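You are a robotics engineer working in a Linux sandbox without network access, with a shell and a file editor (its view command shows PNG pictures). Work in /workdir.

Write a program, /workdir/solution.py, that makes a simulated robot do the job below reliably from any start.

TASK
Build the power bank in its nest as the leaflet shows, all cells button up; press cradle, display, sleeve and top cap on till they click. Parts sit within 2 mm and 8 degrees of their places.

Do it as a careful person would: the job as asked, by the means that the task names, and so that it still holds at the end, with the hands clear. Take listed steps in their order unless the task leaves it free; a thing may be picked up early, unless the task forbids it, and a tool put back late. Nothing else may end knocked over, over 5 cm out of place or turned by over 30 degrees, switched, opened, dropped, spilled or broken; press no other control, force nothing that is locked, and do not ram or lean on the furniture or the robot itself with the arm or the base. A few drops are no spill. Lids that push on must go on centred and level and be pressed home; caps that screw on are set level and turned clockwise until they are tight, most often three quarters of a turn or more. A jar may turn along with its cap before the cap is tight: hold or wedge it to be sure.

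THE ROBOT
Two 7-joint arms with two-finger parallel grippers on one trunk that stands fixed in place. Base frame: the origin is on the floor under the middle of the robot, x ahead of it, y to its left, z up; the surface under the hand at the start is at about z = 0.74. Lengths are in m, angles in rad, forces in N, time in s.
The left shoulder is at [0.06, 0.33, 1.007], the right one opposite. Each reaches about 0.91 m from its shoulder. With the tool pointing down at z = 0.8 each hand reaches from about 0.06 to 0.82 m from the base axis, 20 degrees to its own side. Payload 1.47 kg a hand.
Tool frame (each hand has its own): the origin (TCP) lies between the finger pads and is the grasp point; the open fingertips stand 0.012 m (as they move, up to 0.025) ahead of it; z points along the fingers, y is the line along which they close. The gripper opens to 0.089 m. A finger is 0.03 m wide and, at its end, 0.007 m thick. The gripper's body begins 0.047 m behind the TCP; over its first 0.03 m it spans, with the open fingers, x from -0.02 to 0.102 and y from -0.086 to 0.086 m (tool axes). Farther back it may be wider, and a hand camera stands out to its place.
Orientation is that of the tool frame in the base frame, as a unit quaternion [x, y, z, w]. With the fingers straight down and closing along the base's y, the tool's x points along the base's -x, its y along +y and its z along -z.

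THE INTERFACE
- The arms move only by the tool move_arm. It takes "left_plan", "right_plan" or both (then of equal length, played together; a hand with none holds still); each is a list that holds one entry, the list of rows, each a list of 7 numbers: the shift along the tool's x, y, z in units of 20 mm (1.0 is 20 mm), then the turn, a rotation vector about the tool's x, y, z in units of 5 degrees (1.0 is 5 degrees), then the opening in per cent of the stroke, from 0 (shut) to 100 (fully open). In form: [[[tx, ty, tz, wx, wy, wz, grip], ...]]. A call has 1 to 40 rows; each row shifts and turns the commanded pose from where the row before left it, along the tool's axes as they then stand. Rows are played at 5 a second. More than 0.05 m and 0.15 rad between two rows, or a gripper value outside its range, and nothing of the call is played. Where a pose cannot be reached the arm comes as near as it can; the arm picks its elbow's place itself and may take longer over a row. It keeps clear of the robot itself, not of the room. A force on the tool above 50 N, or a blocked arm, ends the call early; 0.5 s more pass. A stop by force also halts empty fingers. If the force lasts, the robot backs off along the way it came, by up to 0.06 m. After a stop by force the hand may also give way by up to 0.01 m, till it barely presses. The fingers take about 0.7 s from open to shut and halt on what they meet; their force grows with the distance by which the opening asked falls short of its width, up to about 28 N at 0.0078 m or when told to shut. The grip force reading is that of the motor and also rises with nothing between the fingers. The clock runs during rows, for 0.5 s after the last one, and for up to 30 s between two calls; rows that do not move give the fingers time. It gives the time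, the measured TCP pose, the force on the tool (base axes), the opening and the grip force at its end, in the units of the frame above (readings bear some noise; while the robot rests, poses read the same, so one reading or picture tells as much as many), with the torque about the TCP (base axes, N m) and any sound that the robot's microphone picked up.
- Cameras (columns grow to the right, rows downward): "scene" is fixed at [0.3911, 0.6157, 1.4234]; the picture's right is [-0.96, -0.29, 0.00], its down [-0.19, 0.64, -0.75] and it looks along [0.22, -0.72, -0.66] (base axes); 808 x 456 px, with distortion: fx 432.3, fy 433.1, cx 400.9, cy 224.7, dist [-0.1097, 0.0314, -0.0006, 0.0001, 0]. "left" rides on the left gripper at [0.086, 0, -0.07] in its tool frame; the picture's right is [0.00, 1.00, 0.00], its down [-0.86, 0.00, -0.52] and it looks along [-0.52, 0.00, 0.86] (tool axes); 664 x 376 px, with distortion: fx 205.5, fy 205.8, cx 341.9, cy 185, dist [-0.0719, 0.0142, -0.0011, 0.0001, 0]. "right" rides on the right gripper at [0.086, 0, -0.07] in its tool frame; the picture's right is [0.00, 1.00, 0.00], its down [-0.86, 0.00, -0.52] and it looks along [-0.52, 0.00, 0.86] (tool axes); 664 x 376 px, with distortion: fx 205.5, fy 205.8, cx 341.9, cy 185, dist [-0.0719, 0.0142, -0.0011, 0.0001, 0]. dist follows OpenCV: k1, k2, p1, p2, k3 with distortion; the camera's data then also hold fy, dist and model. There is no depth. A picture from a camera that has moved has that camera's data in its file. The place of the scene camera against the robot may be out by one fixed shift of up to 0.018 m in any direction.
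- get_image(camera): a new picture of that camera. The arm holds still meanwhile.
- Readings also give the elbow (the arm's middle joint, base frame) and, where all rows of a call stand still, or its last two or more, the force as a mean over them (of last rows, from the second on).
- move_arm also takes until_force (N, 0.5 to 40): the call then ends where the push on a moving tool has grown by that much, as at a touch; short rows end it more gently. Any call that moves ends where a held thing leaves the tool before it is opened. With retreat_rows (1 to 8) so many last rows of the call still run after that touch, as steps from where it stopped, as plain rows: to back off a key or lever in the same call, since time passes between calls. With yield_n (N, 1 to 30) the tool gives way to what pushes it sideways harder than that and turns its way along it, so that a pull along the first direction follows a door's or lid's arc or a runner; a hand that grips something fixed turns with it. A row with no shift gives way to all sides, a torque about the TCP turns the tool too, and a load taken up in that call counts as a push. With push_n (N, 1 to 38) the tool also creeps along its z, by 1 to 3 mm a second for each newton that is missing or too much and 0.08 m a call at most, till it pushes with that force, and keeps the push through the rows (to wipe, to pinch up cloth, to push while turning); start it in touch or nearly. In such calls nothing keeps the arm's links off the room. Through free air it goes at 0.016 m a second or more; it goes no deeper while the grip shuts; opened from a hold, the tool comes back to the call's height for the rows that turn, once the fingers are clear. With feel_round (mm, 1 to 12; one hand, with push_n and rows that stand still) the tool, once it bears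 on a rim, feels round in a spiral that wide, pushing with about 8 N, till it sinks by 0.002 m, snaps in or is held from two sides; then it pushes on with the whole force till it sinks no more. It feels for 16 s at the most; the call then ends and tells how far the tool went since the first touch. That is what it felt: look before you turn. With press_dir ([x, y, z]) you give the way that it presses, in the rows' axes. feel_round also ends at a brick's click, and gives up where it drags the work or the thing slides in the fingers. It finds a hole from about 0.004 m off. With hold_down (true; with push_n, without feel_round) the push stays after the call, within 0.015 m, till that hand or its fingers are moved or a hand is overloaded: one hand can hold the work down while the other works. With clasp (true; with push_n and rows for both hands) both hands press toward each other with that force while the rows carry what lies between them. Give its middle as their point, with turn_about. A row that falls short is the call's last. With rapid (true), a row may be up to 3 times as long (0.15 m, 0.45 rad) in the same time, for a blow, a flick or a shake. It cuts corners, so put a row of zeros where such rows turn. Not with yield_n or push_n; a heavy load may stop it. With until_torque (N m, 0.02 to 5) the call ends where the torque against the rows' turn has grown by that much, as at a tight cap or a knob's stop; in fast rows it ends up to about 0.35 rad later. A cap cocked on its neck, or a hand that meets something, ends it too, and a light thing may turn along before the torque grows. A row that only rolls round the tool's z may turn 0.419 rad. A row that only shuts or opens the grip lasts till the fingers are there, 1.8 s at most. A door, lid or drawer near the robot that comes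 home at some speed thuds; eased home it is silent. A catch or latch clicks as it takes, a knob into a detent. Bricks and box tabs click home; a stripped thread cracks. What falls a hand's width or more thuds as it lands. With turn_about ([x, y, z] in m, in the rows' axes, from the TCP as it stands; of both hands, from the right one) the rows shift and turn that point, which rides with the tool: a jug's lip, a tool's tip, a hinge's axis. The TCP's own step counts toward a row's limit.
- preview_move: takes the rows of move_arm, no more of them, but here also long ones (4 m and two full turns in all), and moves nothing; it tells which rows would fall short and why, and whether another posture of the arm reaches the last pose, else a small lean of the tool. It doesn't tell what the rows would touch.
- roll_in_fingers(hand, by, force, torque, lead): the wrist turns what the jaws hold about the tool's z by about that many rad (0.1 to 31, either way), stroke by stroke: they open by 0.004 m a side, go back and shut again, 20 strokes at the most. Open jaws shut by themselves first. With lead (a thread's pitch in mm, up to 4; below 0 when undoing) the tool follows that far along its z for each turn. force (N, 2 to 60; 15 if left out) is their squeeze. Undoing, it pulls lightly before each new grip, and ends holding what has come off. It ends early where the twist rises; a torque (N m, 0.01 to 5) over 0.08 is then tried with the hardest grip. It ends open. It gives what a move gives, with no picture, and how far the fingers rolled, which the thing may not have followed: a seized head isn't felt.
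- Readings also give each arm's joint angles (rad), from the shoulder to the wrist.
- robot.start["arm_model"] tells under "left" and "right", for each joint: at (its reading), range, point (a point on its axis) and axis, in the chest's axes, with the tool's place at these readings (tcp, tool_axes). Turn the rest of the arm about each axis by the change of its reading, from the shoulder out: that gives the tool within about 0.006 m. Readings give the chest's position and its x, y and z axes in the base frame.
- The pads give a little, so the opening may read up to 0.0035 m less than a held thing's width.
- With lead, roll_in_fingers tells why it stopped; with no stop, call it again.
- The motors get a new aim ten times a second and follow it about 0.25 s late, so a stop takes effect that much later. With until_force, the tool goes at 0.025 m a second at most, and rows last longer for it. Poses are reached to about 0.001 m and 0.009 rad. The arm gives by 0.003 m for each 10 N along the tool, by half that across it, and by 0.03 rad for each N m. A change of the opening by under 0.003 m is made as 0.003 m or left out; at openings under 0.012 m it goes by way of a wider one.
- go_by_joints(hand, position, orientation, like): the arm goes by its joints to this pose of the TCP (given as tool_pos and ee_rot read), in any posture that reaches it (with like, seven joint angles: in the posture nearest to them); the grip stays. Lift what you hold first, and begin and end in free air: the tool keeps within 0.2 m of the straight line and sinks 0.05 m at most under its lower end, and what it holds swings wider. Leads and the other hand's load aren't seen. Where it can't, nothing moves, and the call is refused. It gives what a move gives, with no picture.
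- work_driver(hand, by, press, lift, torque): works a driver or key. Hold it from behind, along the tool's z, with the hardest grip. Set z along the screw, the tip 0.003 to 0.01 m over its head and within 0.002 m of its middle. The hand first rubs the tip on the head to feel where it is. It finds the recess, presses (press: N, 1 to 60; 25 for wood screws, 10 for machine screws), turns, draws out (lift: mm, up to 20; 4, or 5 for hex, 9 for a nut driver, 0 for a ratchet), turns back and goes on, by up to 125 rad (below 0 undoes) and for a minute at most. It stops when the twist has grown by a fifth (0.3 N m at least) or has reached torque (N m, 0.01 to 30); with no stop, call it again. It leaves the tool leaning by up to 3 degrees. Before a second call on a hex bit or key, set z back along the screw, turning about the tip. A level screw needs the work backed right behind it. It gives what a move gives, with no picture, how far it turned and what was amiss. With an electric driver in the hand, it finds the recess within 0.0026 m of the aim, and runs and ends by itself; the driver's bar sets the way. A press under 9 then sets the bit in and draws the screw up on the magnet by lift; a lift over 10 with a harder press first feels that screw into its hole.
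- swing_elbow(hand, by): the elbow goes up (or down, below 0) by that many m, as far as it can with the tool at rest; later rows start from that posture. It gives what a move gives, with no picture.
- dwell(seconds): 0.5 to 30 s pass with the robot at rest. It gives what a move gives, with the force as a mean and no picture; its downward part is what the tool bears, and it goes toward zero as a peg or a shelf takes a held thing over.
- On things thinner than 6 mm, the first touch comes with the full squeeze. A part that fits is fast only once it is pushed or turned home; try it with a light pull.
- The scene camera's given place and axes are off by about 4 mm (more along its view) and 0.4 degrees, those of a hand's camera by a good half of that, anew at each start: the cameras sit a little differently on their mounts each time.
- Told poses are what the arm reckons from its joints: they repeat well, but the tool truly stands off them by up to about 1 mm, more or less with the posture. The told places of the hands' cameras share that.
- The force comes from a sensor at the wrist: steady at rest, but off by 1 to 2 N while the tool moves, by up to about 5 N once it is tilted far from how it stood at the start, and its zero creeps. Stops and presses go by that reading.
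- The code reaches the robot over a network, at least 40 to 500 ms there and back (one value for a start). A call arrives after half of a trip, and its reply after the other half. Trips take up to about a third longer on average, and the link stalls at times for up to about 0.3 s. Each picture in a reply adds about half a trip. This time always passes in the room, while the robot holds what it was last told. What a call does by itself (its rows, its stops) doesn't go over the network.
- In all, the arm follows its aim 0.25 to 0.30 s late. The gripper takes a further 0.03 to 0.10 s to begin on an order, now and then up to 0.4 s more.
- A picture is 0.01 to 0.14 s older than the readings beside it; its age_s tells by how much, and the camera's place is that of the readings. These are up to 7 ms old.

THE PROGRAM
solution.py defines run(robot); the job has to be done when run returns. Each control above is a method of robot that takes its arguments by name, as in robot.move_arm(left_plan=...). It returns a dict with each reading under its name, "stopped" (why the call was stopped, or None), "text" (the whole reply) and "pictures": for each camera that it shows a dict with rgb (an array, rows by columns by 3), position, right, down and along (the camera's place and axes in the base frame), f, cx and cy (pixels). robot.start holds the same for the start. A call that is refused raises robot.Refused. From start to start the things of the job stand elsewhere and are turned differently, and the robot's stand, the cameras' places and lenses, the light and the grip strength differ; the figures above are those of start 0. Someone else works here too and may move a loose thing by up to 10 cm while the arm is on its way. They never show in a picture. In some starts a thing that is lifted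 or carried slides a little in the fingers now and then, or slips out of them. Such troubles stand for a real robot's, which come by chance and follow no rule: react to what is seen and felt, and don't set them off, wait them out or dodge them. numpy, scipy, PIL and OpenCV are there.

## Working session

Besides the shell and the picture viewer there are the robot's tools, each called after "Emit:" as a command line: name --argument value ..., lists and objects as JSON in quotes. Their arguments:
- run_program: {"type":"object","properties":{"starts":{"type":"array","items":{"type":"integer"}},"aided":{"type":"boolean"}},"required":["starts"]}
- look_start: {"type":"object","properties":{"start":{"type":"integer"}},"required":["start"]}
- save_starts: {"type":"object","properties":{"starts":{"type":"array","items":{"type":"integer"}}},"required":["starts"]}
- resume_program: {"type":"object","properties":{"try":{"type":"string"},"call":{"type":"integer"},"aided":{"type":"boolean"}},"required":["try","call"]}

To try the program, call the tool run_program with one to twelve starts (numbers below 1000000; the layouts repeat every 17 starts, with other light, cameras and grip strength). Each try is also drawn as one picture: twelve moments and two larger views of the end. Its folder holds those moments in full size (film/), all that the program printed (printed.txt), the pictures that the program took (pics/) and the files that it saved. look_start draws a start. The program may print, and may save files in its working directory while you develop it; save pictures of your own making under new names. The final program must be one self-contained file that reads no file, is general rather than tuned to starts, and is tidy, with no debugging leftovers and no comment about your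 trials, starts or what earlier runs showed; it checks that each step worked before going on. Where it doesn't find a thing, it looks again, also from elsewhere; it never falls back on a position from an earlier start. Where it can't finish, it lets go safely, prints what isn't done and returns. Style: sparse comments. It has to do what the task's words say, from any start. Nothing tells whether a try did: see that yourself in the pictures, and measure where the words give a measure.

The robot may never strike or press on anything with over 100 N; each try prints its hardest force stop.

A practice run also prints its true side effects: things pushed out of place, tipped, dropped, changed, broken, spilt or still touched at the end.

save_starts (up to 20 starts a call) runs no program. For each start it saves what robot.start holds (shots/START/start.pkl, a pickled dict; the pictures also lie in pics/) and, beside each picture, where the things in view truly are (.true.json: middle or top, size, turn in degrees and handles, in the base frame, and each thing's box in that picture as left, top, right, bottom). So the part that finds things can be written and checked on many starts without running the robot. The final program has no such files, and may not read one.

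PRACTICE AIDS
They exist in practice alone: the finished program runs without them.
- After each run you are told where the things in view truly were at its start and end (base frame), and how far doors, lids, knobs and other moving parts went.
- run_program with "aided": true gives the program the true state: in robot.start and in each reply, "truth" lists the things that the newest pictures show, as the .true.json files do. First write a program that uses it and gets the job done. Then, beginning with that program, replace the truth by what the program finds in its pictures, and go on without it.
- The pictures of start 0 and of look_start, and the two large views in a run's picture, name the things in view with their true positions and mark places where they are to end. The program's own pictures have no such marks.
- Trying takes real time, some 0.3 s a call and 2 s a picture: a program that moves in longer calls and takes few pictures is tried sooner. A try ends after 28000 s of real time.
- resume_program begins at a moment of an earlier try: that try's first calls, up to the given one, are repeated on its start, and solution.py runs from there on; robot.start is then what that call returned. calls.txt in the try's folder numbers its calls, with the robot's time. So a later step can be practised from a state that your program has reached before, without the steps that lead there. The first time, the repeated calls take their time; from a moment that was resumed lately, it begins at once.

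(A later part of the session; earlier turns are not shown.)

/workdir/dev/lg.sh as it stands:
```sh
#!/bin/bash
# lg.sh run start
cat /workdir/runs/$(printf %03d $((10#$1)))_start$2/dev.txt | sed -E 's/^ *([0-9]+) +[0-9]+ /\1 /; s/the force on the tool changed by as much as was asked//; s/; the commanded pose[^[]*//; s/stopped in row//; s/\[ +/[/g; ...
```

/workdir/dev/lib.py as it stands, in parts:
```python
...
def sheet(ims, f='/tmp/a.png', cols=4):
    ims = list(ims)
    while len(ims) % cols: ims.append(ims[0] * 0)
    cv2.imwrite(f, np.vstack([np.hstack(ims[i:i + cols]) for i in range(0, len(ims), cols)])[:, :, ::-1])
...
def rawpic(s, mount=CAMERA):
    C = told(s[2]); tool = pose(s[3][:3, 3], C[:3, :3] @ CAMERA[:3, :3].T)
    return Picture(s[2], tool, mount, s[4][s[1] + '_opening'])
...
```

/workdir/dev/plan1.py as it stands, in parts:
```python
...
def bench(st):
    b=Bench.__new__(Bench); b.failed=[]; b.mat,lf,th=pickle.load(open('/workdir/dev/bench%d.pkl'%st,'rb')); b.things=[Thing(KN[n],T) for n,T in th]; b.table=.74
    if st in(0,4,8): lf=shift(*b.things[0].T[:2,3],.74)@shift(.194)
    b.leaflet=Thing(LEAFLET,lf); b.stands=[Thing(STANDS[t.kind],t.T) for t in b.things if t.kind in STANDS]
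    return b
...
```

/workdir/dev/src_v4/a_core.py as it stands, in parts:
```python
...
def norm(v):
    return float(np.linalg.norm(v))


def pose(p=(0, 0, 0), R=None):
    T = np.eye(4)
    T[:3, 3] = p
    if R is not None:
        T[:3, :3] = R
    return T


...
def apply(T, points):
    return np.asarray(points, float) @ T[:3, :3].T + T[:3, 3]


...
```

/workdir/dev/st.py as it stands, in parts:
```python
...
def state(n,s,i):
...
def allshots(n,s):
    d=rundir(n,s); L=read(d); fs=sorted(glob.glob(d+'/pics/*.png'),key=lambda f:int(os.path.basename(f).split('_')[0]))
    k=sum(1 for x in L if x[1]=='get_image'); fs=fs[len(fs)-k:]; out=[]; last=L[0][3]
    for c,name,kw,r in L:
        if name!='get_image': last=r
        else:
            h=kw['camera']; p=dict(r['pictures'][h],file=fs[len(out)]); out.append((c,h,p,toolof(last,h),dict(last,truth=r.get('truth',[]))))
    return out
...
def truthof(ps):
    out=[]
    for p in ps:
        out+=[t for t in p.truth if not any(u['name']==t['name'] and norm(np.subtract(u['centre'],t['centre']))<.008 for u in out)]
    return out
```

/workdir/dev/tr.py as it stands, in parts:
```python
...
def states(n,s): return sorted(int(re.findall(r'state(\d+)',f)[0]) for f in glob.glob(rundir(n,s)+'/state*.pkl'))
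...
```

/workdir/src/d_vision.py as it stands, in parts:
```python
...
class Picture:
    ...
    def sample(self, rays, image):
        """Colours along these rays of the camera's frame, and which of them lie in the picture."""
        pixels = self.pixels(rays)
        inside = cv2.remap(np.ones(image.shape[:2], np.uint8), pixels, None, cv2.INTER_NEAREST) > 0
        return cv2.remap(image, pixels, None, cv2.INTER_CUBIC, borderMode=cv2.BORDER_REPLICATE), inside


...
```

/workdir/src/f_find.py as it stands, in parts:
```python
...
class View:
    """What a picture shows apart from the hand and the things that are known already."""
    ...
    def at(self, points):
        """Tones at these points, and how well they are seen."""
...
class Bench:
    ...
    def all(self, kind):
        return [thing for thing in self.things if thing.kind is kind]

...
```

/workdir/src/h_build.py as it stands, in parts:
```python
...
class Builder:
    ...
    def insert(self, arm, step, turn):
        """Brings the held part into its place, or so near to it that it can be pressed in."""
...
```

Emit:
run_program --starts '[34,35,36,37,38,39,40,41,42,43,45,47]' --aided true

```text
start 34: the program ran to its end; ended at 356 s after 242 calls; force stops 0; side effects: none; picture: runs/029_start34/film.png
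truly, at the start (base frame, m): contact plate middle [0.545, 0.095, 0.755], turned -90.0 degrees; lithium cell middle [0.636, -0.116, 0.778], turned -35.0 degrees; lithium cell middle [0.765, -0.083, 0.778], turned 90.0 degrees; lithium cell middle [0.702, -0.06, 0.778], turned 75.0 degrees; lithium cell middle [0.727, -0.321, 0.778], turned -96.0 degrees; lithium cell middle [0.611, -0.195, 0.778], turned 100.0 degrees; lithium cell middle [0.674, -0.224, 0.778], turned -164.0 degrees; lithium cell middle [0.777, -0.048, 0.778], turned -34.0 degrees; lithium cell middle [0.688, -0.343, 0.778], turned 12.0 degrees; cell spacer middle [0.702, 0.056, 0.756], turned 104.0 degrees; contact bar middle [0.535, 0.22, 0.758], turned -90.0 degrees; contact bar middle [0.58, 0.22, 0.758], turned -90.0 degrees; charging board middle [0.65, 0.22, 0.76], turned -90.0 degrees; power button cap middle [0.786, 0.185, 0.751], turned -137.0 degrees; cell cradle middle [0.62, 0.095, 0.76], turned -90.0 degrees; charge display middle [0.626, 0.318, 0.745], turned 22.0 degrees
truly, at the end (base frame, m): contact plate middle [0.568, 0.061, 0.754], turned -95.0 degrees; lithium cell middle [0.626, -0.137, 0.755], turned 5.0 degrees; lithium cell middle [0.765, -0.083, 0.778], turned 90.0 degrees; lithium cell middle [0.702, -0.06, 0.778], turned 75.0 degrees; lithium cell middle [0.727, -0.321, 0.778], turned -96.0 degrees; lithium cell middle [0.597, -0.207, 0.755], turned 131.0 degrees; lithium cell middle [0.674, -0.224, 0.778], turned -163.0 degrees; lithium cell middle [0.777, -0.048, 0.778], turned -34.0 degrees; lithium cell middle [0.661, -0.182, 0.755], turned -154.0 degrees; cell spacer middle [0.71, 0.058, 0.756], turned 103.0 degrees; contact bar middle [0.519, 0.196,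 0.75], turned -99.0 degrees; contact bar middle [0.579, 0.175, 0.755], turned -89.0 degrees; charging board middle [0.669, 0.015, 0.761], turned -100.0 degrees; power button cap middle [0.78, 0.174, 0.751], turned -95.0 degrees; cell cradle middle [0.633, 0.085, 0.76], turned -88.0 degrees; charge display middle [0.626, 0.276, 0.751], turned 3.0 degrees
not done: contact plate, cradle, cell, cell, cell, cell, cell, cell, cell, cell, spacer, contact bar, contact bar, charging board, display, button, sleeve, top cap

start 35: the program ran to its end; ended at 349 s after 237 calls; force stops 0; side effects: none; picture: runs/029_start35/film.png
truly, at the start (base frame, m): contact plate middle [0.495, 0.145, 0.755], turned -90.0 degrees; lithium cell middle [0.621, -0.125, 0.778], turned 166.0 degrees; lithium cell middle [0.732, 0.035, 0.778], turned -177.0 degrees; lithium cell middle [0.568, -0.186, 0.778], turned -28.0 degrees; lithium cell middle [0.73, -0.246, 0.778], turned 179.0 degrees; lithium cell middle [0.729, -0.12, 0.778], turned 6.0 degrees; lithium cell middle [0.621, -0.05, 0.778], turned 30.0 degrees; lithium cell middle [0.61, -0.183, 0.778], turned 137.0 degrees; lithium cell middle [0.685, -0.253, 0.778], turned 20.0 degrees; cell spacer middle [0.671, 0.054, 0.756], turned -60.0 degrees; contact bar middle [0.485, 0.27, 0.758], turned -90.0 degrees; contact bar middle [0.53, 0.27, 0.758], turned -90.0 degrees; charging board middle [0.6, 0.27, 0.76], turned -90.0 degrees; power button cap middle [0.733, 0.192, 0.751], turned 35.0 degrees; cell cradle middle [0.65, 0.159, 0.76], turned 111.0 degrees; charge display middle [0.652, 0.362, 0.749], turned -114.0 degrees
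truly, at the end (base frame, m): contact plate middle [0.5, 0.128, 0.755], turned -95.0 degrees; lithium cell middle [0.621, -0.125, 0.778], turned 166.0 degrees; lithium cell middle [0.732, 0.035, 0.778], turned -177.0 degrees; lithium cell middle [0.502, -0.112, 0.755], turned 87.0 degrees; lithium cell middle [0.73, -0.246, 0.778], turned 179.0 degrees; lithium cell middle [0.729, -0.12, 0.778], turned 6.0 degrees; lithium cell middle [0.628, 0.019, 0.755], turned -4.0 degrees; lithium cell middle [0.611, -0.182, 0.778], turned 132.0 degrees; lithium cell middle [0.685, -0.253, 0.778], turned 20.0 degrees; cell spacer middle [0.66, 0.056, 0.756], turned -61.0 degrees; contact bar middle [0.486, 0.27, 0.758], turned -90.0 degrees; contact bar middle [0.549, 0.207, 0.75], turned -92.0 degrees; charging board middle [0.607, 0.208, 0.756], turned -93.0 degrees; power button cap middle [0.733, 0.192, 0.751], turned 35.0 degrees; cell cradle middle [0.711, 0.146, 0.76], turned 110.0 degrees; charge display middle [0.674, 0.411, 0.752], turned -73.0 degrees
not done: contact plate, cradle, cell, cell, cell, cell, cell, cell, cell, cell, spacer, contact bar, contact bar, charging board, display, button, sleeve, top cap

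start 36: the program ran to its end; ended at 434 s after 242 calls; force stops 0; side effects: none; picture: runs/029_start36/film.png
truly, at the start (base frame, m): contact plate middle [0.495, 0.145, 0.755], turned -90.0 degrees; lithium cell middle [0.692, -0.018, 0.778], turned 59.0 degrees; lithium cell middle [0.638, -0.025, 0.778], turned -165.0 degrees; lithium cell middle [0.739, 0.033, 0.778], turned 79.0 degrees; lithium cell middle [0.655, -0.304, 0.778], turned 73.0 degrees; lithium cell middle [0.652, 0.022, 0.778], turned -6.0 degrees; lithium cell middle [0.578, -0.098, 0.778], turned -131.0 degrees; lithium cell middle [0.564, -0.142, 0.778], turned -80.0 degrees; lithium cell middle [0.698, -0.239, 0.778], turned -132.0 degrees; cell spacer middle [0.682, 0.112, 0.756], turned -171.0 degrees; contact bar middle [0.485, 0.27, 0.758], turned -90.0 degrees; contact bar middle [0.53, 0.27, 0.758], turned -90.0 degrees; charging board middle [0.6, 0.27, 0.76], turned -90.0 degrees; power button cap middle [0.7, 0.188, 0.751], turned -147.0 degrees; cell cradle middle [0.57, 0.145, 0.76], turned -90.0 degrees; charge display middle [0.555, 0.347, 0.751], turned -56.0 degrees
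truly, at the end (base frame, m): contact plate middle [0.512, 0.142, 0.754], turned -91.0 degrees; lithium cell middle [0.692, -0.018, 0.778], turned 59.0 degrees; lithium cell middle [0.638, -0.025, 0.778], turned -165.0 degrees; lithium cell middle [0.739, 0.033, 0.778], turned 79.0 degrees; lithium cell middle [0.655, -0.304, 0.778], turned 73.0 degrees; lithium cell middle [0.598, -0.051, 0.758], turned 113.0 degrees; lithium cell middle [0.616, -0.077, 0.755], turned -41.0 degrees; lithium cell middle [0.573, -0.147, 0.755], turned 149.0 degrees; lithium cell middle [0.698, -0.239, 0.778], turned -132.0 degrees; cell spacer middle [0.682, 0.116, 0.756], turned -173.0 degrees; contact bar middle [0.496, 0.248, 0.75], turned -93.0 degrees; contact bar middle [0.537, 0.162, 0.75], turned -93.0 degrees; charging board middle [0.605, 0.245, 0.76], turned -88.0 degrees; power button cap middle [0.677, 0.282, 0.751], turned -143.0 degrees; cell cradle middle [0.604, 0.12, 0.762], turned -63.0 degrees; charge display middle [0.559, 0.214, 0.751], turned -61.0 degrees
not done: contact plate, cradle, cell, cell, cell, cell, cell, cell, cell, cell, spacer, contact bar, contact bar, charging board, display, button, sleeve, top cap

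start 37: the program ran to its end; ended at 473 s after 250 calls; force stops 0; side effects: none; picture: runs/029_start37/film.png
truly, at the start (base frame, m): contact plate middle [0.495, 0.095, 0.755], turned -90.0 degrees; lithium cell middle [0.571, 0.04, 0.778], turned -30.0 degrees; lithium cell middle [0.548, 0.088, 0.778], turned -88.0 degrees; lithium cell middle [0.699, 0.077, 0.778], turned -116.0 degrees; lithium cell middle [0.622, -0.334, 0.778], turned 42.0 degrees; lithium cell middle [0.69, 0.004, 0.778], turned 117.0 degrees; lithium cell middle [0.564, -0.166, 0.778], turned 149.0 degrees; lithium cell middle [0.614, -0.187, 0.778], turned 80.0 degrees; lithium cell middle [0.581, -0.42, 0.749], turned 177.0 degrees; cell spacer middle [0.65, 0.095, 0.756], turned -90.0 degrees; contact bar middle [0.485, 0.22, 0.758], turned -90.0 degrees; contact bar middle [0.53, 0.22, 0.758], turned -90.0 degrees; charging board middle [0.6, 0.22, 0.76], turned -90.0 degrees; power button cap middle [0.723, 0.01, 0.751], turned 56.0 degrees; cell cradle middle [0.68, -0.083, 0.76], turned 179.0 degrees; charge display middle [0.718, 0.318, 0.745], turned 83.0 degrees
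truly, at the end (base frame, m): contact plate middle [0.521, 0.044, 0.757], turned -83.0 degrees; lithium cell middle [0.571, 0.04, 0.778], turned -30.0 degrees; lithium cell middle [0.548, 0.088, 0.778], turned -88.0 degrees; lithium cell middle [0.699, 0.077, 0.778], turned -116.0 degrees; lithium cell middle [0.591, -0.212, 0.755], turned 26.0 degrees; lithium cell middle [0.69, 0.004, 0.778], turned 117.0 degrees; lithium cell middle [0.661, -0.091, 0.755], turned 97.0 degrees; lithium cell middle [0.57, -0.209, 0.767], turned 151.0 degrees; lithium cell middle [0.581, -0.42, 0.749], turned 177.0 degrees; cell spacer middle [0.649, 0.061, 0.756], turned -87.0 degrees; contact bar middle [0.495, 0.214, 0.75], turned -90.0 degrees; contact bar middle [0.536, 0.16, 0.754], turned -84.0 degrees; charging board middle [0.599, 0.175, 0.757], turned -91.0 degrees; power button cap middle [0.723, 0.01, 0.751], turned 56.0 degrees; cell cradle middle [0.651, -0.06, 0.762], turned -173.0 degrees; charge display middle [0.761, 0.291, 0.747], turned 91.0 degrees
not done: contact plate, cradle, cell, cell, cell, cell, cell, cell, cell, cell, spacer, contact bar, contact bar, charging board, display, button, sleeve, top cap

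start 38: the program ran to its end; ended at 438 s after 245 calls; force stops 0; side effects: none; picture: runs/029_start38/film.png
truly, at the start (base frame, m): contact plate middle [0.545, 0.045, 0.755], turned -90.0 degrees; lithium cell middle [0.775, -0.095, 0.778], turned 146.0 degrees; lithium cell middle [0.761, -0.001, 0.778], turned -5.0 degrees; lithium cell middle [0.786, -0.193, 0.778], turned -55.0 degrees; lithium cell middle [0.692, -0.359, 0.778], turned 8.0 degrees; lithium cell middle [0.753, -0.134, 0.778], turned 126.0 degrees; lithium cell middle [0.623, -0.222, 0.778], turned 160.0 degrees; lithium cell middle [0.718, -0.127, 0.778], turned 13.0 degrees; lithium cell middle [0.606, -0.321, 0.778], turned -102.0 degrees; cell spacer middle [0.747, 0.129, 0.756], turned -40.0 degrees; contact bar middle [0.535, 0.17, 0.758], turned -90.0 degrees; contact bar middle [0.58, 0.17, 0.758], turned -90.0 degrees; charging board middle [0.65, 0.17, 0.76], turned -90.0 degrees; power button cap middle [0.688, -0.081, 0.751], turned 153.0 degrees; cell cradle middle [0.642, 0.059, 0.76], turned 158.0 degrees; charge display middle [0.646, 0.236, 0.751], turned 112.0 degrees
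truly, at the end (base frame, m): contact plate middle [0.544, 0.047, 0.755], turned -91.0 degrees; lithium cell middle [0.775, -0.095, 0.778], turned 146.0 degrees; lithium cell middle [0.622, -0.047, 0.765], turned 77.0 degrees; lithium cell middle [0.786, -0.193, 0.778], turned -55.0 degrees; lithium cell middle [0.692, -0.359, 0.778], turned 8.0 degrees; lithium cell middle [0.753, -0.134, 0.778], turned 126.0 degrees; lithium cell middle [0.641, -0.205, 0.755], turned 69.0 degrees; lithium cell middle [0.718, -0.127, 0.778], turned 13.0 degrees; lithium cell middle [0.647, -0.295, 0.755], turned -144.0 degrees; cell spacer middle [0.721, 0.084, 0.756], turned -49.0 degrees; contact bar middle [0.569, 0.048, 0.749], turned -99.0 degrees; contact bar middle [0.612, 0.08, 0.765], turned -77.0 degrees; charging board middle [0.636, 0.095, 0.764], turned -87.0 degrees; power button cap middle [0.681, -0.087, 0.751], turned 173.0 degrees; cell cradle middle [0.617, 0.027, 0.76], turned 162.0 degrees; charge display middle [0.663, 0.109, 0.753], turned 105.0 degrees
not done: contact plate, cradle, cell, cell, cell, cell, cell, cell, cell, cell, spacer, contact bar, contact bar, charging board, display, button, sleeve, top cap

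start 39: the program ran to its end; ended at 439 s after 253 calls; force stops 0; side effects: none; picture: runs/029_start39/film.png
truly, at the start (base frame, m): contact plate middle [0.495, 0.145, 0.755], turned -90.0 degrees; lithium cell middle [0.629, 0.067, 0.778], turned -111.0 degrees; lithium cell middle [0.655, 0.01, 0.778], turned 27.0 degrees; lithium cell middle [0.578, -0.192, 0.778], turned 16.0 degrees; lithium cell middle [0.595, -0.284, 0.778], turned 51.0 degrees; lithium cell middle [0.621, -0.038, 0.778], turned -157.0 degrees; lithium cell middle [0.721, 0.029, 0.778], turned 168.0 degrees; lithium cell middle [0.734, -0.133, 0.778], turned -132.0 degrees; lithium cell middle [0.701, -0.251, 0.778], turned -141.0 degrees; cell spacer middle [0.654, 0.119, 0.756], turned -8.0 degrees; contact bar middle [0.485, 0.27, 0.758], turned -90.0 degrees; contact bar middle [0.53, 0.27, 0.758], turned -90.0 degrees; charging board middle [0.6, 0.27, 0.76], turned -90.0 degrees; cell cradle middle [0.57, 0.145, 0.76], turned -90.0 degrees; charge display middle [0.724, 0.284, 0.751], turned 171.0 degrees; metal sleeve middle [0.446, -0.134, 0.769], turned -14.0 degrees
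truly, at the end (base frame, m): contact plate middle [0.502, 0.137, 0.755], turned -85.0 degrees; lithium cell middle [0.629, 0.067, 0.778], turned -111.0 degrees; lithium cell middle [0.687, -0.022, 0.755], turned 44.0 degrees; lithium cell middle [0.622, -0.143, 0.766], turned 61.0 degrees; lithium cell middle [0.593, -0.234, 0.778], turned 47.0 degrees; lithium cell middle [0.621, -0.038, 0.778], turned -157.0 degrees; lithium cell middle [0.721, 0.029, 0.778], turned 168.0 degrees; lithium cell middle [0.734, -0.133, 0.778], turned -132.0 degrees; lithium cell middle [0.701, -0.251, 0.778], turned -141.0 degrees; cell spacer middle [0.61, 0.165, 0.774], turned 37.0 degrees; contact bar middle [0.505, 0.196, 0.75], turned -29.0 degrees; contact bar middle [0.57, 0.111, 0.778], turned -82.0 degrees; charging board middle [0.58, 0.228, 0.757], turned -93.0 degrees; power button cap middle [0.687, 0.012, 0.751], turned 39.0 degrees; cell cradle middle [0.57, 0.126, 0.76], turned -91.0 degrees; charge display middle [0.666, 0.176, 0.751], turned 128.0 degrees
not done: contact plate, cradle, cell, cell, cell, cell, cell, cell, cell, cell, spacer, contact bar, contact bar, charging board, display, button, sleeve, top cap

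start 40: the program ran to its end; ended at 351 s after 253 calls; force stops 0; side effects: none; picture: runs/029_start40/film.png
truly, at the start (base frame, m): contact plate middle [0.495, 0.195, 0.755], turned -90.0 degrees; lithium cell middle [0.698, 0.216, 0.778], turned -67.0 degrees; lithium cell middle [0.715, 0.063, 0.778], turned -131.0 degrees; lithium cell middle [0.59, -0.033, 0.778], turned 87.0 degrees; lithium cell middle [0.614, -0.232, 0.778], turned -30.0 degrees; lithium cell middle [0.677, 0.022, 0.778], turned 168.0 degrees; lithium cell middle [0.723, -0.009, 0.778], turned -115.0 degrees; lithium cell middle [0.578, -0.08, 0.778], turned 116.0 degrees; lithium cell middle [0.658, -0.255, 0.778], turned 108.0 degrees; cell spacer middle [0.651, 0.136, 0.756], turned 93.0 degrees; contact bar middle [0.485, 0.32, 0.758], turned -90.0 degrees; contact bar middle [0.53, 0.32, 0.758], turned -90.0 degrees; charging board middle [0.6, 0.32, 0.76], turned -90.0 degrees; power button cap middle [0.695, 0.126, 0.751], turned -64.0 degrees; cell cradle middle [0.57, 0.195, 0.76], turned -90.0 degrees; charge display middle [0.651, 0.319, 0.751], turned -166.0 degrees
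truly, at the end (base frame, m): contact plate middle [0.563, 0.101, 0.759], turned -92.0 degrees; lithium cell middle [0.698, 0.216, 0.778], turned -67.0 degrees; lithium cell middle [0.715, 0.063, 0.778], turned -132.0 degrees; lithium cell middle [0.643, -0.007, 0.755], turned 106.0 degrees; lithium cell middle [0.592, -0.09, 0.755], turned 11.0 degrees; lithium cell middle [0.721, 0.042, 0.755], turned 116.0 degrees; lithium cell middle [0.723, -0.009, 0.778], turned -115.0 degrees; lithium cell middle [0.515, -0.011, 0.755], turned -102.0 degrees; lithium cell middle [0.658, -0.255, 0.778], turned 108.0 degrees; cell spacer middle [0.633, 0.124, 0.758], turned 95.0 degrees; contact bar middle [0.543, 0.187, 0.75], turned -86.0 degrees; contact bar middle [0.508, 0.297, 0.749], turned -98.0 degrees; charging board middle [0.547, 0.271, 0.756], turned -106.0 degrees; power button cap middle [0.749, 0.121, 0.745], turned -116.0 degrees; cell cradle middle [0.583, 0.185, 0.76], turned -90.0 degrees; charge display middle [0.618, 0.245, 0.751], turned -171.0 degrees
not done: contact plate, cradle, cell, cell, cell, cell, cell, cell, cell, cell, spacer, contact bar, contact bar, charging board, display, button, sleeve, top cap

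start 41: the program ran to its end; ended at 460 s after 242 calls; force stops 0; side effects: none; picture: runs/029_start41/film.png
truly, at the start (base frame, m): contact plate middle [0.495, 0.195, 0.755], turned -90.0 degrees; lithium cell middle [0.682, 0.147, 0.778], turned -170.0 degrees; lithium cell middle [0.608, -0.038, 0.778], turned 54.0 degrees; lithium cell middle [0.589, -0.134, 0.778], turned 159.0 degrees; lithium cell middle [0.584, -0.18, 0.778], turned 116.0 degrees; lithium cell middle [0.7, 0.183, 0.778], turned 116.0 degrees; lithium cell middle [0.737, -0.041, 0.778], turned -132.0 degrees; lithium cell middle [0.619, -0.009, 0.778], turned 18.0 degrees; lithium cell middle [0.719, -0.256, 0.778], turned 4.0 degrees; cell spacer middle [0.613, 0.215, 0.756], turned -32.0 degrees; contact bar middle [0.485, 0.32, 0.758], turned -90.0 degrees; contact bar middle [0.53, 0.32, 0.758], turned -90.0 degrees; charging board middle [0.6, 0.32, 0.76], turned -90.0 degrees; power button cap middle [0.617, 0.107, 0.751], turned -55.0 degrees; cell cradle middle [0.696, 0.073, 0.76], turned 7.0 degrees; charge display middle [0.641, 0.4, 0.751], turned -166.0 degrees
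truly, at the end (base frame, m): contact plate middle [0.519, 0.171, 0.753], turned -78.0 degrees; lithium cell middle [0.682, 0.147, 0.778], turned -170.0 degrees; lithium cell middle [0.624, -0.036, 0.755], turned 4.0 degrees; lithium cell middle [0.555, -0.096, 0.755], turned 144.0 degrees; lithium cell middle [0.584, -0.18, 0.778], turned 116.0 degrees; lithium cell middle [0.7, 0.183, 0.778], turned 116.0 degrees; lithium cell middle [0.737, -0.041, 0.778], turned -132.0 degrees; lithium cell middle [0.666, -0.004, 0.755], turned 83.0 degrees; lithium cell middle [0.719, -0.256, 0.778], turned 4.0 degrees; cell spacer middle [0.617, 0.19, 0.756], turned -32.0 degrees; contact bar middle [0.486, 0.288, 0.757], turned -91.0 degrees; contact bar middle [0.546, 0.217, 0.75], turned -70.0 degrees; charging board middle [0.619, 0.278, 0.757], turned -97.0 degrees; power button cap middle [0.617, 0.107, 0.751], turned -55.0 degrees; cell cradle middle [0.662, 0.045, 0.767], turned 13.0 degrees; charge display middle [0.647, 0.268, 0.753], turned 24.0 degrees
not done: contact plate, cradle, cell, cell, cell, cell, cell, cell, cell, cell, spacer, contact bar, contact bar, charging board, display, button, sleeve, top cap

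start 42: the program ran to its end; ended at 445 s after 255 calls; force stops 0; side effects: none; picture: runs/029_start42/film.png
truly, at the start (base frame, m): contact plate middle [0.545, 0.095, 0.755], turned -90.0 degrees; lithium cell middle [0.786, -0.137, 0.778], turned 116.0 degrees; lithium cell middle [0.789, -0.183, 0.778], turned -142.0 degrees; lithium cell middle [0.644, -0.201, 0.778], turned -144.0 degrees; lithium cell middle [0.7, -0.261, 0.778], turned -90.0 degrees; lithium cell middle [0.632, -0.158, 0.778], turned 171.0 degrees; lithium cell middle [0.709, -0.096, 0.778], turned 75.0 degrees; lithium cell middle [0.775, -0.038, 0.778], turned -56.0 degrees; lithium cell middle [0.663, -0.362, 0.778], turned 7.0 degrees; cell spacer middle [0.738, 0.039, 0.756], turned 45.0 degrees; contact bar middle [0.535, 0.22, 0.758], turned -90.0 degrees; contact bar middle [0.58, 0.22, 0.758], turned -90.0 degrees; charging board middle [0.65, 0.22, 0.76], turned -90.0 degrees; power button cap middle [0.646, -0.103, 0.751], turned -88.0 degrees; cell cradle middle [0.644, 0.074, 0.76], turned 70.0 degrees; charge display middle [0.759, 0.29, 0.751], turned 44.0 degrees
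truly, at the end (base frame, m): contact plate middle [0.549, 0.089, 0.755], turned -90.0 degrees; lithium cell middle [0.786, -0.137, 0.778], turned 116.0 degrees; lithium cell middle [0.789, -0.183, 0.778], turned -142.0 degrees; lithium cell middle [0.618, -0.302, 0.755], turned -129.0 degrees; lithium cell middle [0.7, -0.261, 0.778], turned -90.0 degrees; lithium cell middle [0.606, -0.184, 0.755], turned 165.0 degrees; lithium cell middle [0.709, -0.096, 0.778], turned 75.0 degrees; lithium cell middle [0.775, -0.038, 0.778], turned -56.0 degrees; lithium cell middle [0.687, -0.165, 0.773], turned -79.0 degrees; cell spacer middle [0.739, 0.039, 0.756], turned 45.0 degrees; contact bar middle [0.563, 0.181, 0.75], turned -88.0 degrees; contact bar middle [0.592, 0.171, 0.75], turned -92.0 degrees; charging board middle [0.677, 0.203, 0.756], turned -92.0 degrees; power button cap middle [0.656, -0.08, 0.755], turned -66.0 degrees; cell cradle middle [0.688, 0.056, 0.765], turned 79.0 degrees; charge display middle [0.746, 0.327, 0.745], turned -94.0 degrees
not done: contact plate, cradle, cell, cell, cell, cell, cell, cell, cell, cell, spacer, contact bar, contact bar, charging board, display, button, sleeve, top cap

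start 43: the program ran to its end; ended at 443 s after 232 calls; force stops 0; side effects: none; picture: runs/029_start43/film.png
truly, at the start (base frame, m): contact plate middle [0.495, 0.095, 0.755], turned -90.0 degrees; lithium cell middle [0.602, -0.176, 0.778], turned 123.0 degrees; lithium cell middle [0.566, -0.253, 0.778], turned -76.0 degrees; lithium cell middle [0.654, -0.034, 0.778], turned 113.0 degrees; lithium cell middle [0.596, -0.291, 0.778], turned 165.0 degrees; lithium cell middle [0.717, 0.073, 0.778], turned 141.0 degrees; lithium cell middle [0.626, -0.246, 0.778], turned -157.0 degrees; lithium cell middle [0.7, -0.027, 0.778], turned -41.0 degrees; lithium cell middle [0.706, -0.338, 0.778], turned -69.0 degrees; cell spacer middle [0.654, 0.077, 0.756], turned 101.0 degrees; contact bar middle [0.485, 0.22, 0.758], turned -90.0 degrees; contact bar middle [0.53, 0.22, 0.758], turned -90.0 degrees; charging board middle [0.6, 0.22, 0.76], turned -90.0 degrees; power button cap middle [0.657, 0.0, 0.751], turned 58.0 degrees; cell cradle middle [0.549, 0.117, 0.76], turned -90.0 degrees; charge display middle [0.565, 0.31, 0.749], turned -136.0 degrees
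truly, at the end (base frame, m): contact plate middle [0.496, 0.094, 0.755], turned -90.0 degrees; lithium cell middle [0.628, -0.154, 0.768], turned 85.0 degrees; lithium cell middle [0.594, -0.264, 0.755], turned 48.0 degrees; lithium cell middle [0.586, -0.061, 0.765], turned 136.0 degrees; lithium cell middle [0.596, -0.291, 0.778], turned 165.0 degrees; lithium cell middle [0.717, 0.073, 0.778], turned 141.0 degrees; lithium cell middle [0.625, -0.246, 0.778], turned -155.0 degrees; lithium cell middle [0.7, -0.027, 0.778], turned -41.0 degrees; lithium cell middle [0.706, -0.338, 0.778], turned -69.0 degrees; cell spacer middle [0.647, 0.092, 0.756], turned 110.0 degrees; contact bar middle [0.521, 0.18, 0.752], turned -89.0 degrees; contact bar middle [0.54, 0.224, 0.75], turned -92.0 degrees; charging board middle [0.612, 0.152, 0.763], turned -80.0 degrees; power button cap middle [0.656, 0.0, 0.751], turned 69.0 degrees; cell cradle middle [0.555, 0.039, 0.766], turned -91.0 degrees; charge display middle [0.565, 0.31, 0.749], turned -136.0 degrees
not done: contact plate, cradle, cell, cell, cell, cell, cell, cell, cell, cell, spacer, contact bar, contact bar, charging board, display, button, sleeve, top cap

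start 45: the program ran to its end; ended at 417 s after 248 calls; force stops 0; side effects: none; picture: runs/029_start45/film.png
truly, at the start (base frame, m): contact plate middle [0.495, 0.095, 0.755], turned -90.0 degrees; lithium cell middle [0.698, -0.074, 0.778], turned -65.0 degrees; lithium cell middle [0.67, -0.027, 0.778], turned 118.0 degrees; lithium cell middle [0.564, -0.251, 0.778], turned -117.0 degrees; lithium cell middle [0.642, -0.335, 0.778], turned 79.0 degrees; lithium cell middle [0.692, 0.016, 0.778], turned 20.0 degrees; lithium cell middle [0.643, -0.07, 0.778], turned -130.0 degrees; lithium cell middle [0.717, -0.03, 0.778], turned -160.0 degrees; lithium cell middle [0.606, -0.32, 0.778], turned -101.0 degrees; cell spacer middle [0.69, 0.087, 0.756], turned 170.0 degrees; contact bar middle [0.485, 0.22, 0.758], turned -90.0 degrees; contact bar middle [0.53, 0.22, 0.758], turned -90.0 degrees; charging board middle [0.6, 0.22, 0.76], turned -90.0 degrees; cell cradle middle [0.589, 0.123, 0.76], turned 108.0 degrees; charge display middle [0.704, 0.222, 0.751], turned 148.0 degrees; metal sleeve middle [0.445, -0.032, 0.769], turned -15.0 degrees
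truly, at the end (base frame, m): contact plate middle [0.503, 0.088, 0.755], turned -93.0 degrees; lithium cell middle [0.698, -0.074, 0.778], turned -65.0 degrees; lithium cell middle [0.67, -0.027, 0.778], turned 118.0 degrees; lithium cell middle [0.591, -0.203, 0.767], turned -97.0 degrees; lithium cell middle [0.609, -0.214, 0.755], turned 179.0 degrees; lithium cell middle [0.692, 0.016, 0.778], turned 20.0 degrees; lithium cell middle [0.643, -0.07, 0.778], turned -130.0 degrees; lithium cell middle [0.717, -0.03, 0.778], turned -160.0 degrees; lithium cell middle [0.559, -0.288, 0.755], turned -46.0 degrees; cell spacer middle [0.654, 0.075, 0.756], turned 147.0 degrees; contact bar middle [0.536, 0.108, 0.75], turned -90.0 degrees; contact bar middle [0.511, 0.181, 0.749], turned -68.0 degrees; charging board middle [0.586, 0.202, 0.759], turned -101.0 degrees; power button cap middle [0.62, -0.041, 0.751], turned -157.0 degrees; cell cradle middle [0.579, 0.097, 0.76], turned 108.0 degrees; charge display middle [0.664, 0.066, 0.761], turned 62.0 degrees
not done: contact plate, cradle, cell, cell, cell, cell, cell, cell, cell, cell, spacer, contact bar, contact bar, charging board, display, button, sleeve, top cap

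start 47: the program ran to its end; ended at 433 s after 256 calls; force stops 0; side effects: none; picture: runs/029_start47/film.png
truly, at the start (base frame, m): contact plate middle [0.545, 0.045, 0.755], turned -90.0 degrees; lithium cell middle [0.626, -0.19, 0.778], turned 23.0 degrees; lithium cell middle [0.64, -0.249, 0.778], turned -82.0 degrees; lithium cell middle [0.759, -0.131, 0.778], turned 54.0 degrees; lithium cell middle [0.643, -0.392, 0.778], turned -3.0 degrees; lithium cell middle [0.707, -0.073, 0.778], turned -50.0 degrees; lithium cell middle [0.66, -0.301, 0.778], turned -15.0 degrees; lithium cell middle [0.716, -0.017, 0.778], turned 75.0 degrees; lithium cell middle [0.783, -0.321, 0.778], turned -123.0 degrees; cell spacer middle [0.744, 0.064, 0.756], turned -115.0 degrees; contact bar middle [0.535, 0.17, 0.758], turned -90.0 degrees; contact bar middle [0.58, 0.17, 0.758], turned -90.0 degrees; charging board middle [0.65, 0.17, 0.76], turned -90.0 degrees; power button cap middle [0.775, -0.034, 0.751], turned 33.0 degrees; cell cradle middle [0.644, 0.072, 0.76], turned -101.0 degrees; charge display middle [0.727, 0.233, 0.751], turned -86.0 degrees
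truly, at the end (base frame, m): contact plate middle [0.566, 0.018, 0.753], turned -89.0 degrees; lithium cell middle [0.568, -0.233, 0.755], turned -107.0 degrees; lithium cell middle [0.646, -0.223, 0.778], turned -83.0 degrees; lithium cell middle [0.667, -0.324, 0.766], turned -1.0 degrees; lithium cell middle [0.707, -0.073, 0.778], turned -50.0 degrees; lithium cell middle [0.66, -0.301, 0.778], turned -15.0 degrees; lithium cell middle [0.716, -0.017, 0.778], turned 75.0 degrees; cell spacer middle [0.665, 0.019, 0.756], turned -104.0 degrees; contact bar middle [0.551, 0.146, 0.75], turned -81.0 degrees; contact bar middle [0.587, 0.1, 0.75], turned -86.0 degrees; charging board middle [0.614, 0.105, 0.756], turned -158.0 degrees; cell cradle middle [0.617, 0.033, 0.76], turned -106.0 degrees; charge display middle [0.691, 0.01, 0.758], turned 10.0 degrees; metal sleeve middle [0.342, -0.246, 0.763], turned 102.0 degrees; top cap middle [0.589, -0.342, 0.752], turned 22.0 degrees; power bank base middle [0.62, -0.085, 0.755], turned -90.0 degrees
not done: contact plate, cradle, cell, cell, cell, cell, cell, cell, cell, cell, spacer, contact bar, contact bar, charging board, display, button, sleeve, top cap
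```

```bash
cd /workdir && cat > dev/fall.py <<'EOF'
import sys; sys.path.insert(0,'/workdir/dev')
from tr import *
S29=[34,35,36,37,38,39,40,41,42,43,45,47]
def pic(n,s,x):
    arm=next(a for a in arms if a.hand==x[1]); x[2]['rgb']=cv2.imread(x[2]['file'])[:,:,::-1]
    p=rawpic((x[0],x[1],x[2],pose(arm.bias)@x[3],x[4]),arm.mount); del x[2]['rgb']; p.call,p.truth,p.file=x[0],x[4]['truth'],x[2]['file']; return p
def fallen(s,n=29):
    a,b,c=states(n,s); B0=state(n,s,a); B=state(n,s,c); P=[pic(n,s,x) for x in allshots(n,s) if x[0]>b]
    truth=[t for t in truthof(P) if t['name'] in NM]
    for t in truth: t['kind']=NM[t['name']]; t['moved']=all(norm(u.middle-t['centre'])>.004 for u in B0.bench.all(t['kind']))
    return B0,B,P,truth
if __name__=='__main__':
    R=collections.defaultdict(list)
    for s in S29:
        B0,B,P,truth=fallen(s)
        for t in truth:
            if t['moved']: R[t['kind'].name].append('%d:%d/%d'%(s,t['tilt'],t['foot_top_z'][0]*1e3-700))
        if s==34: print(truth[0])
    for k,v in R.items(): print(k,*v)
EOF
python3 dev/fall.py; grep -h 'skip\|slipped' runs/029*/dev.txt | cut -c1-130
```

```text
{'name': 'contact plate', 'centre': [0.568, 0.061, 0.754], 'size': [0.079, 0.038, 0.003], 'yaw': -95.0, 'tilt': 9, 'foot_top_z': [0.749, 0.759], 'kind': <lib.Kind object at 0x7fadfd20d810>, 'moved': True}
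contact plate 34:9/49 35:0/54 36:20/46 37:16/46 39:0/54 40:10/51 41:12/46 42:0/54 45:0/54 47:17/46
cell 34:90/43 34:90/43 34:90/43 35:90/46 35:90/46 36:96/43 36:90/46 36:90/43 37:90/46 37:90/45 37:113/42 38:90/56 38:90/45 38:90/43 39:90/45 39:69/45 39:0/46 40:90/43 40:90/43 40:90/43 40:90/44 41:90/45 41:90/44 41:90/43 42:90/43 42:90/43 42:90/61 43:64/42 43:90/43 43:90/56 45:66/43 45:90/44 45:90/43 47:90/45 47:0/46 47:68/45
spacer 34:0/46 35:0/46 37:0/46 38:0/46 39:27/46 40:6/46 41:0/46 43:0/46 45:0/46 47:0/46
contact bar 34:0/46 34:8/46 35:0/46 36:0/46 36:0/46 37:0/46 37:7/46 38:124/42 38:25/46 39:0/46 39:0/74 40:0/46 40:124/43 41:11/46 41:0/46 42:0/46 42:0/46 43:69/46 43:0/46 45:0/46 45:124/43 47:0/46 47:0/46
charging board 34:2/54 35:6/46 36:0/54 37:9/46 38:20/46 39:17/46 40:13/46 41:18/46 42:14/46 43:18/46 45:18/46 47:7/46
button 34:90/45 36:0/46 38:0/46 39:90/45 40:180/40 42:0/50 45:90/45 47:0/46
cradle 34:0/46 35:180/46 36:3/46 37:3/46 38:0/46 39:0/46 40:0/46 41:90/46 42:163/46 43:7/46 45:0/46 47:0/46
display 34:0/46 35:90/40 36:0/46 37:90/40 38:90/46 39:180/46 40:0/46 41:90/46 42:0/40 45:180/56 47:56/46
sleeve 37:90/40 39:90/46 42:73/46
top cap 39:0/46 42:3/46
  91   159 skip contact bar Trouble('the contact bar slipped out of the fingers')
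 123   201 skip button Trouble('the button was missed')
 158   252 skip cell Trouble('the cell slipped out of the fingers')
 128   240 skip button Trouble('the button has moved')
 156   291 skip cell Trouble('a pose is out of reach')
 129   271 skip button Trouble('the button is not where it was seen')
 122   241 skip button ValueError('not enough values to unpack (expected 1, got 0)')
  70   148 skip spacer Trouble('the spacer was missed')
  54   126 skip contact plate Trouble('the contact plate slipped out of the fingers')
 107   225 skip display IndexError('list index out of range')
```

```bash
cd /workdir && for s in 34 35 36 37 38 39 40 41 42 43 45 47; do W=150 dev/lg.sh 29 $s | grep -B4 'skip.*\(missed\|moved\|seen\|reach\|unpack\)' | grep -v DROPPED | sed "s/^/$s: /"; done
```

```text
35: 119 sight button 0.77 [0.12 0.26 0.43 0.07 -0.18 0.] [733.22 192.6 751.64] 0.2 2
35: 121 last look 0.57 [0.25 0.25 -0. -0.01 0.01 0.]
35: 122 NOT REACHED [6.13 2.26 -23.02] [0.4 0.2 2.1]
35: 123 skip button Trouble('the button was missed')
36: 120 gripped 14.0 [0.08 0.02 -0.39] [-0.2 0.1 0.]
36: 126 sight button 0.81 [0.42 -0.3 -0. -0. -0. 0.] [700.16 188.59 751.29] 0.0 1
36: 128 last look 0.14 [0.35 -0.02 -0. 0. -0. 0.]
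36: 128 skip button Trouble('the button has moved')
36: --
36: 148 last look 0.63 [-0.01 -0.45 -0.02 -0.1 0.02 0.]
36: 150 gripped 18.1 [-0.41 -0.37 -0.16] [-0.1 0.2 0.5]
36: 156 sight cell 0.44 [0.48 0.34 65.3 180. 0. -0.] [578.26 -97.2 778.89] 180.0 1
36: 156 skip cell Trouble('a pose is out of reach')
37: 123 gripped 14.1 [0.16 -0.01 -0.81] [0.3 -0.2 -0.6]
37: 126 >>> heard: thud
37: 129 sight button 0.0 [-0. 0. 0. 0. 0. -0.] [722.93 10.41 750.99] 0.0 1
37: 129 skip button Trouble('the button is not where it was seen')
41: 114 sight display 0.59 [-1.52 0.76 -1.33 0.57 0.66 -0.51] [639.81 400.94 750.39] 0.9 2
41: 116 last look 0.61 [-0.87 -0.08 0. 0. -0.12 0.03]
41: 119 gripped 14.0 [-0.29 -0.2 -0.1] [-0.1 0.1 0.4]
41: 122 skip button ValueError('not enough values to unpack (expected 1, got 0)')
42: 66 sight spacer 0.77 [0.1 -0.77 -0.02 -0. -0. 0.82] [738.71 39.71 755.88] 0.0 1
42: 68 last look 0.76 [0.14 0.1 0.39 0.17 -0.35 -0.17]
42: 69 NOT REACHED [1.56 -1.41 -16.02] [2.8 0.8 1.5]
42: 70 skip spacer Trouble('the spacer was missed')
```

```bash
cd /workdir && cat > /tmp/m.py <<'EOF'
import sys; sys.path.insert(0,'/workdir/dev')
from fall import *
def mosaic(P,z=.75,g=.0015):
    A=np.dstack(np.meshgrid(np.arange(.86,.30,-g),np.arange(.46,-.46,-g),indexing='ij')); A=np.dstack([A,np.full(A.shape[:2],z)]); S=0;W=1e-9
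    for p in P:
        v=View(p,[]); w=v.at(A)[1]**3; c,_=p.sample(apply(inv(p.frame),A),v.colours); S=S+c*w[...,None]; W=W+w
    return (255*((S/W[...,None]).clip(0,3)/3)**(1/2.2)).astype(np.uint8)
sheet([mosaic(fallen(int(s))[2][:8]) for s in sys.argv[1:]],cols=2)
EOF
cp /tmp/m.py dev/mosaic.py; python3 dev/mosaic.py 34 35 36 37 38 39
```

```text
(no output)
```

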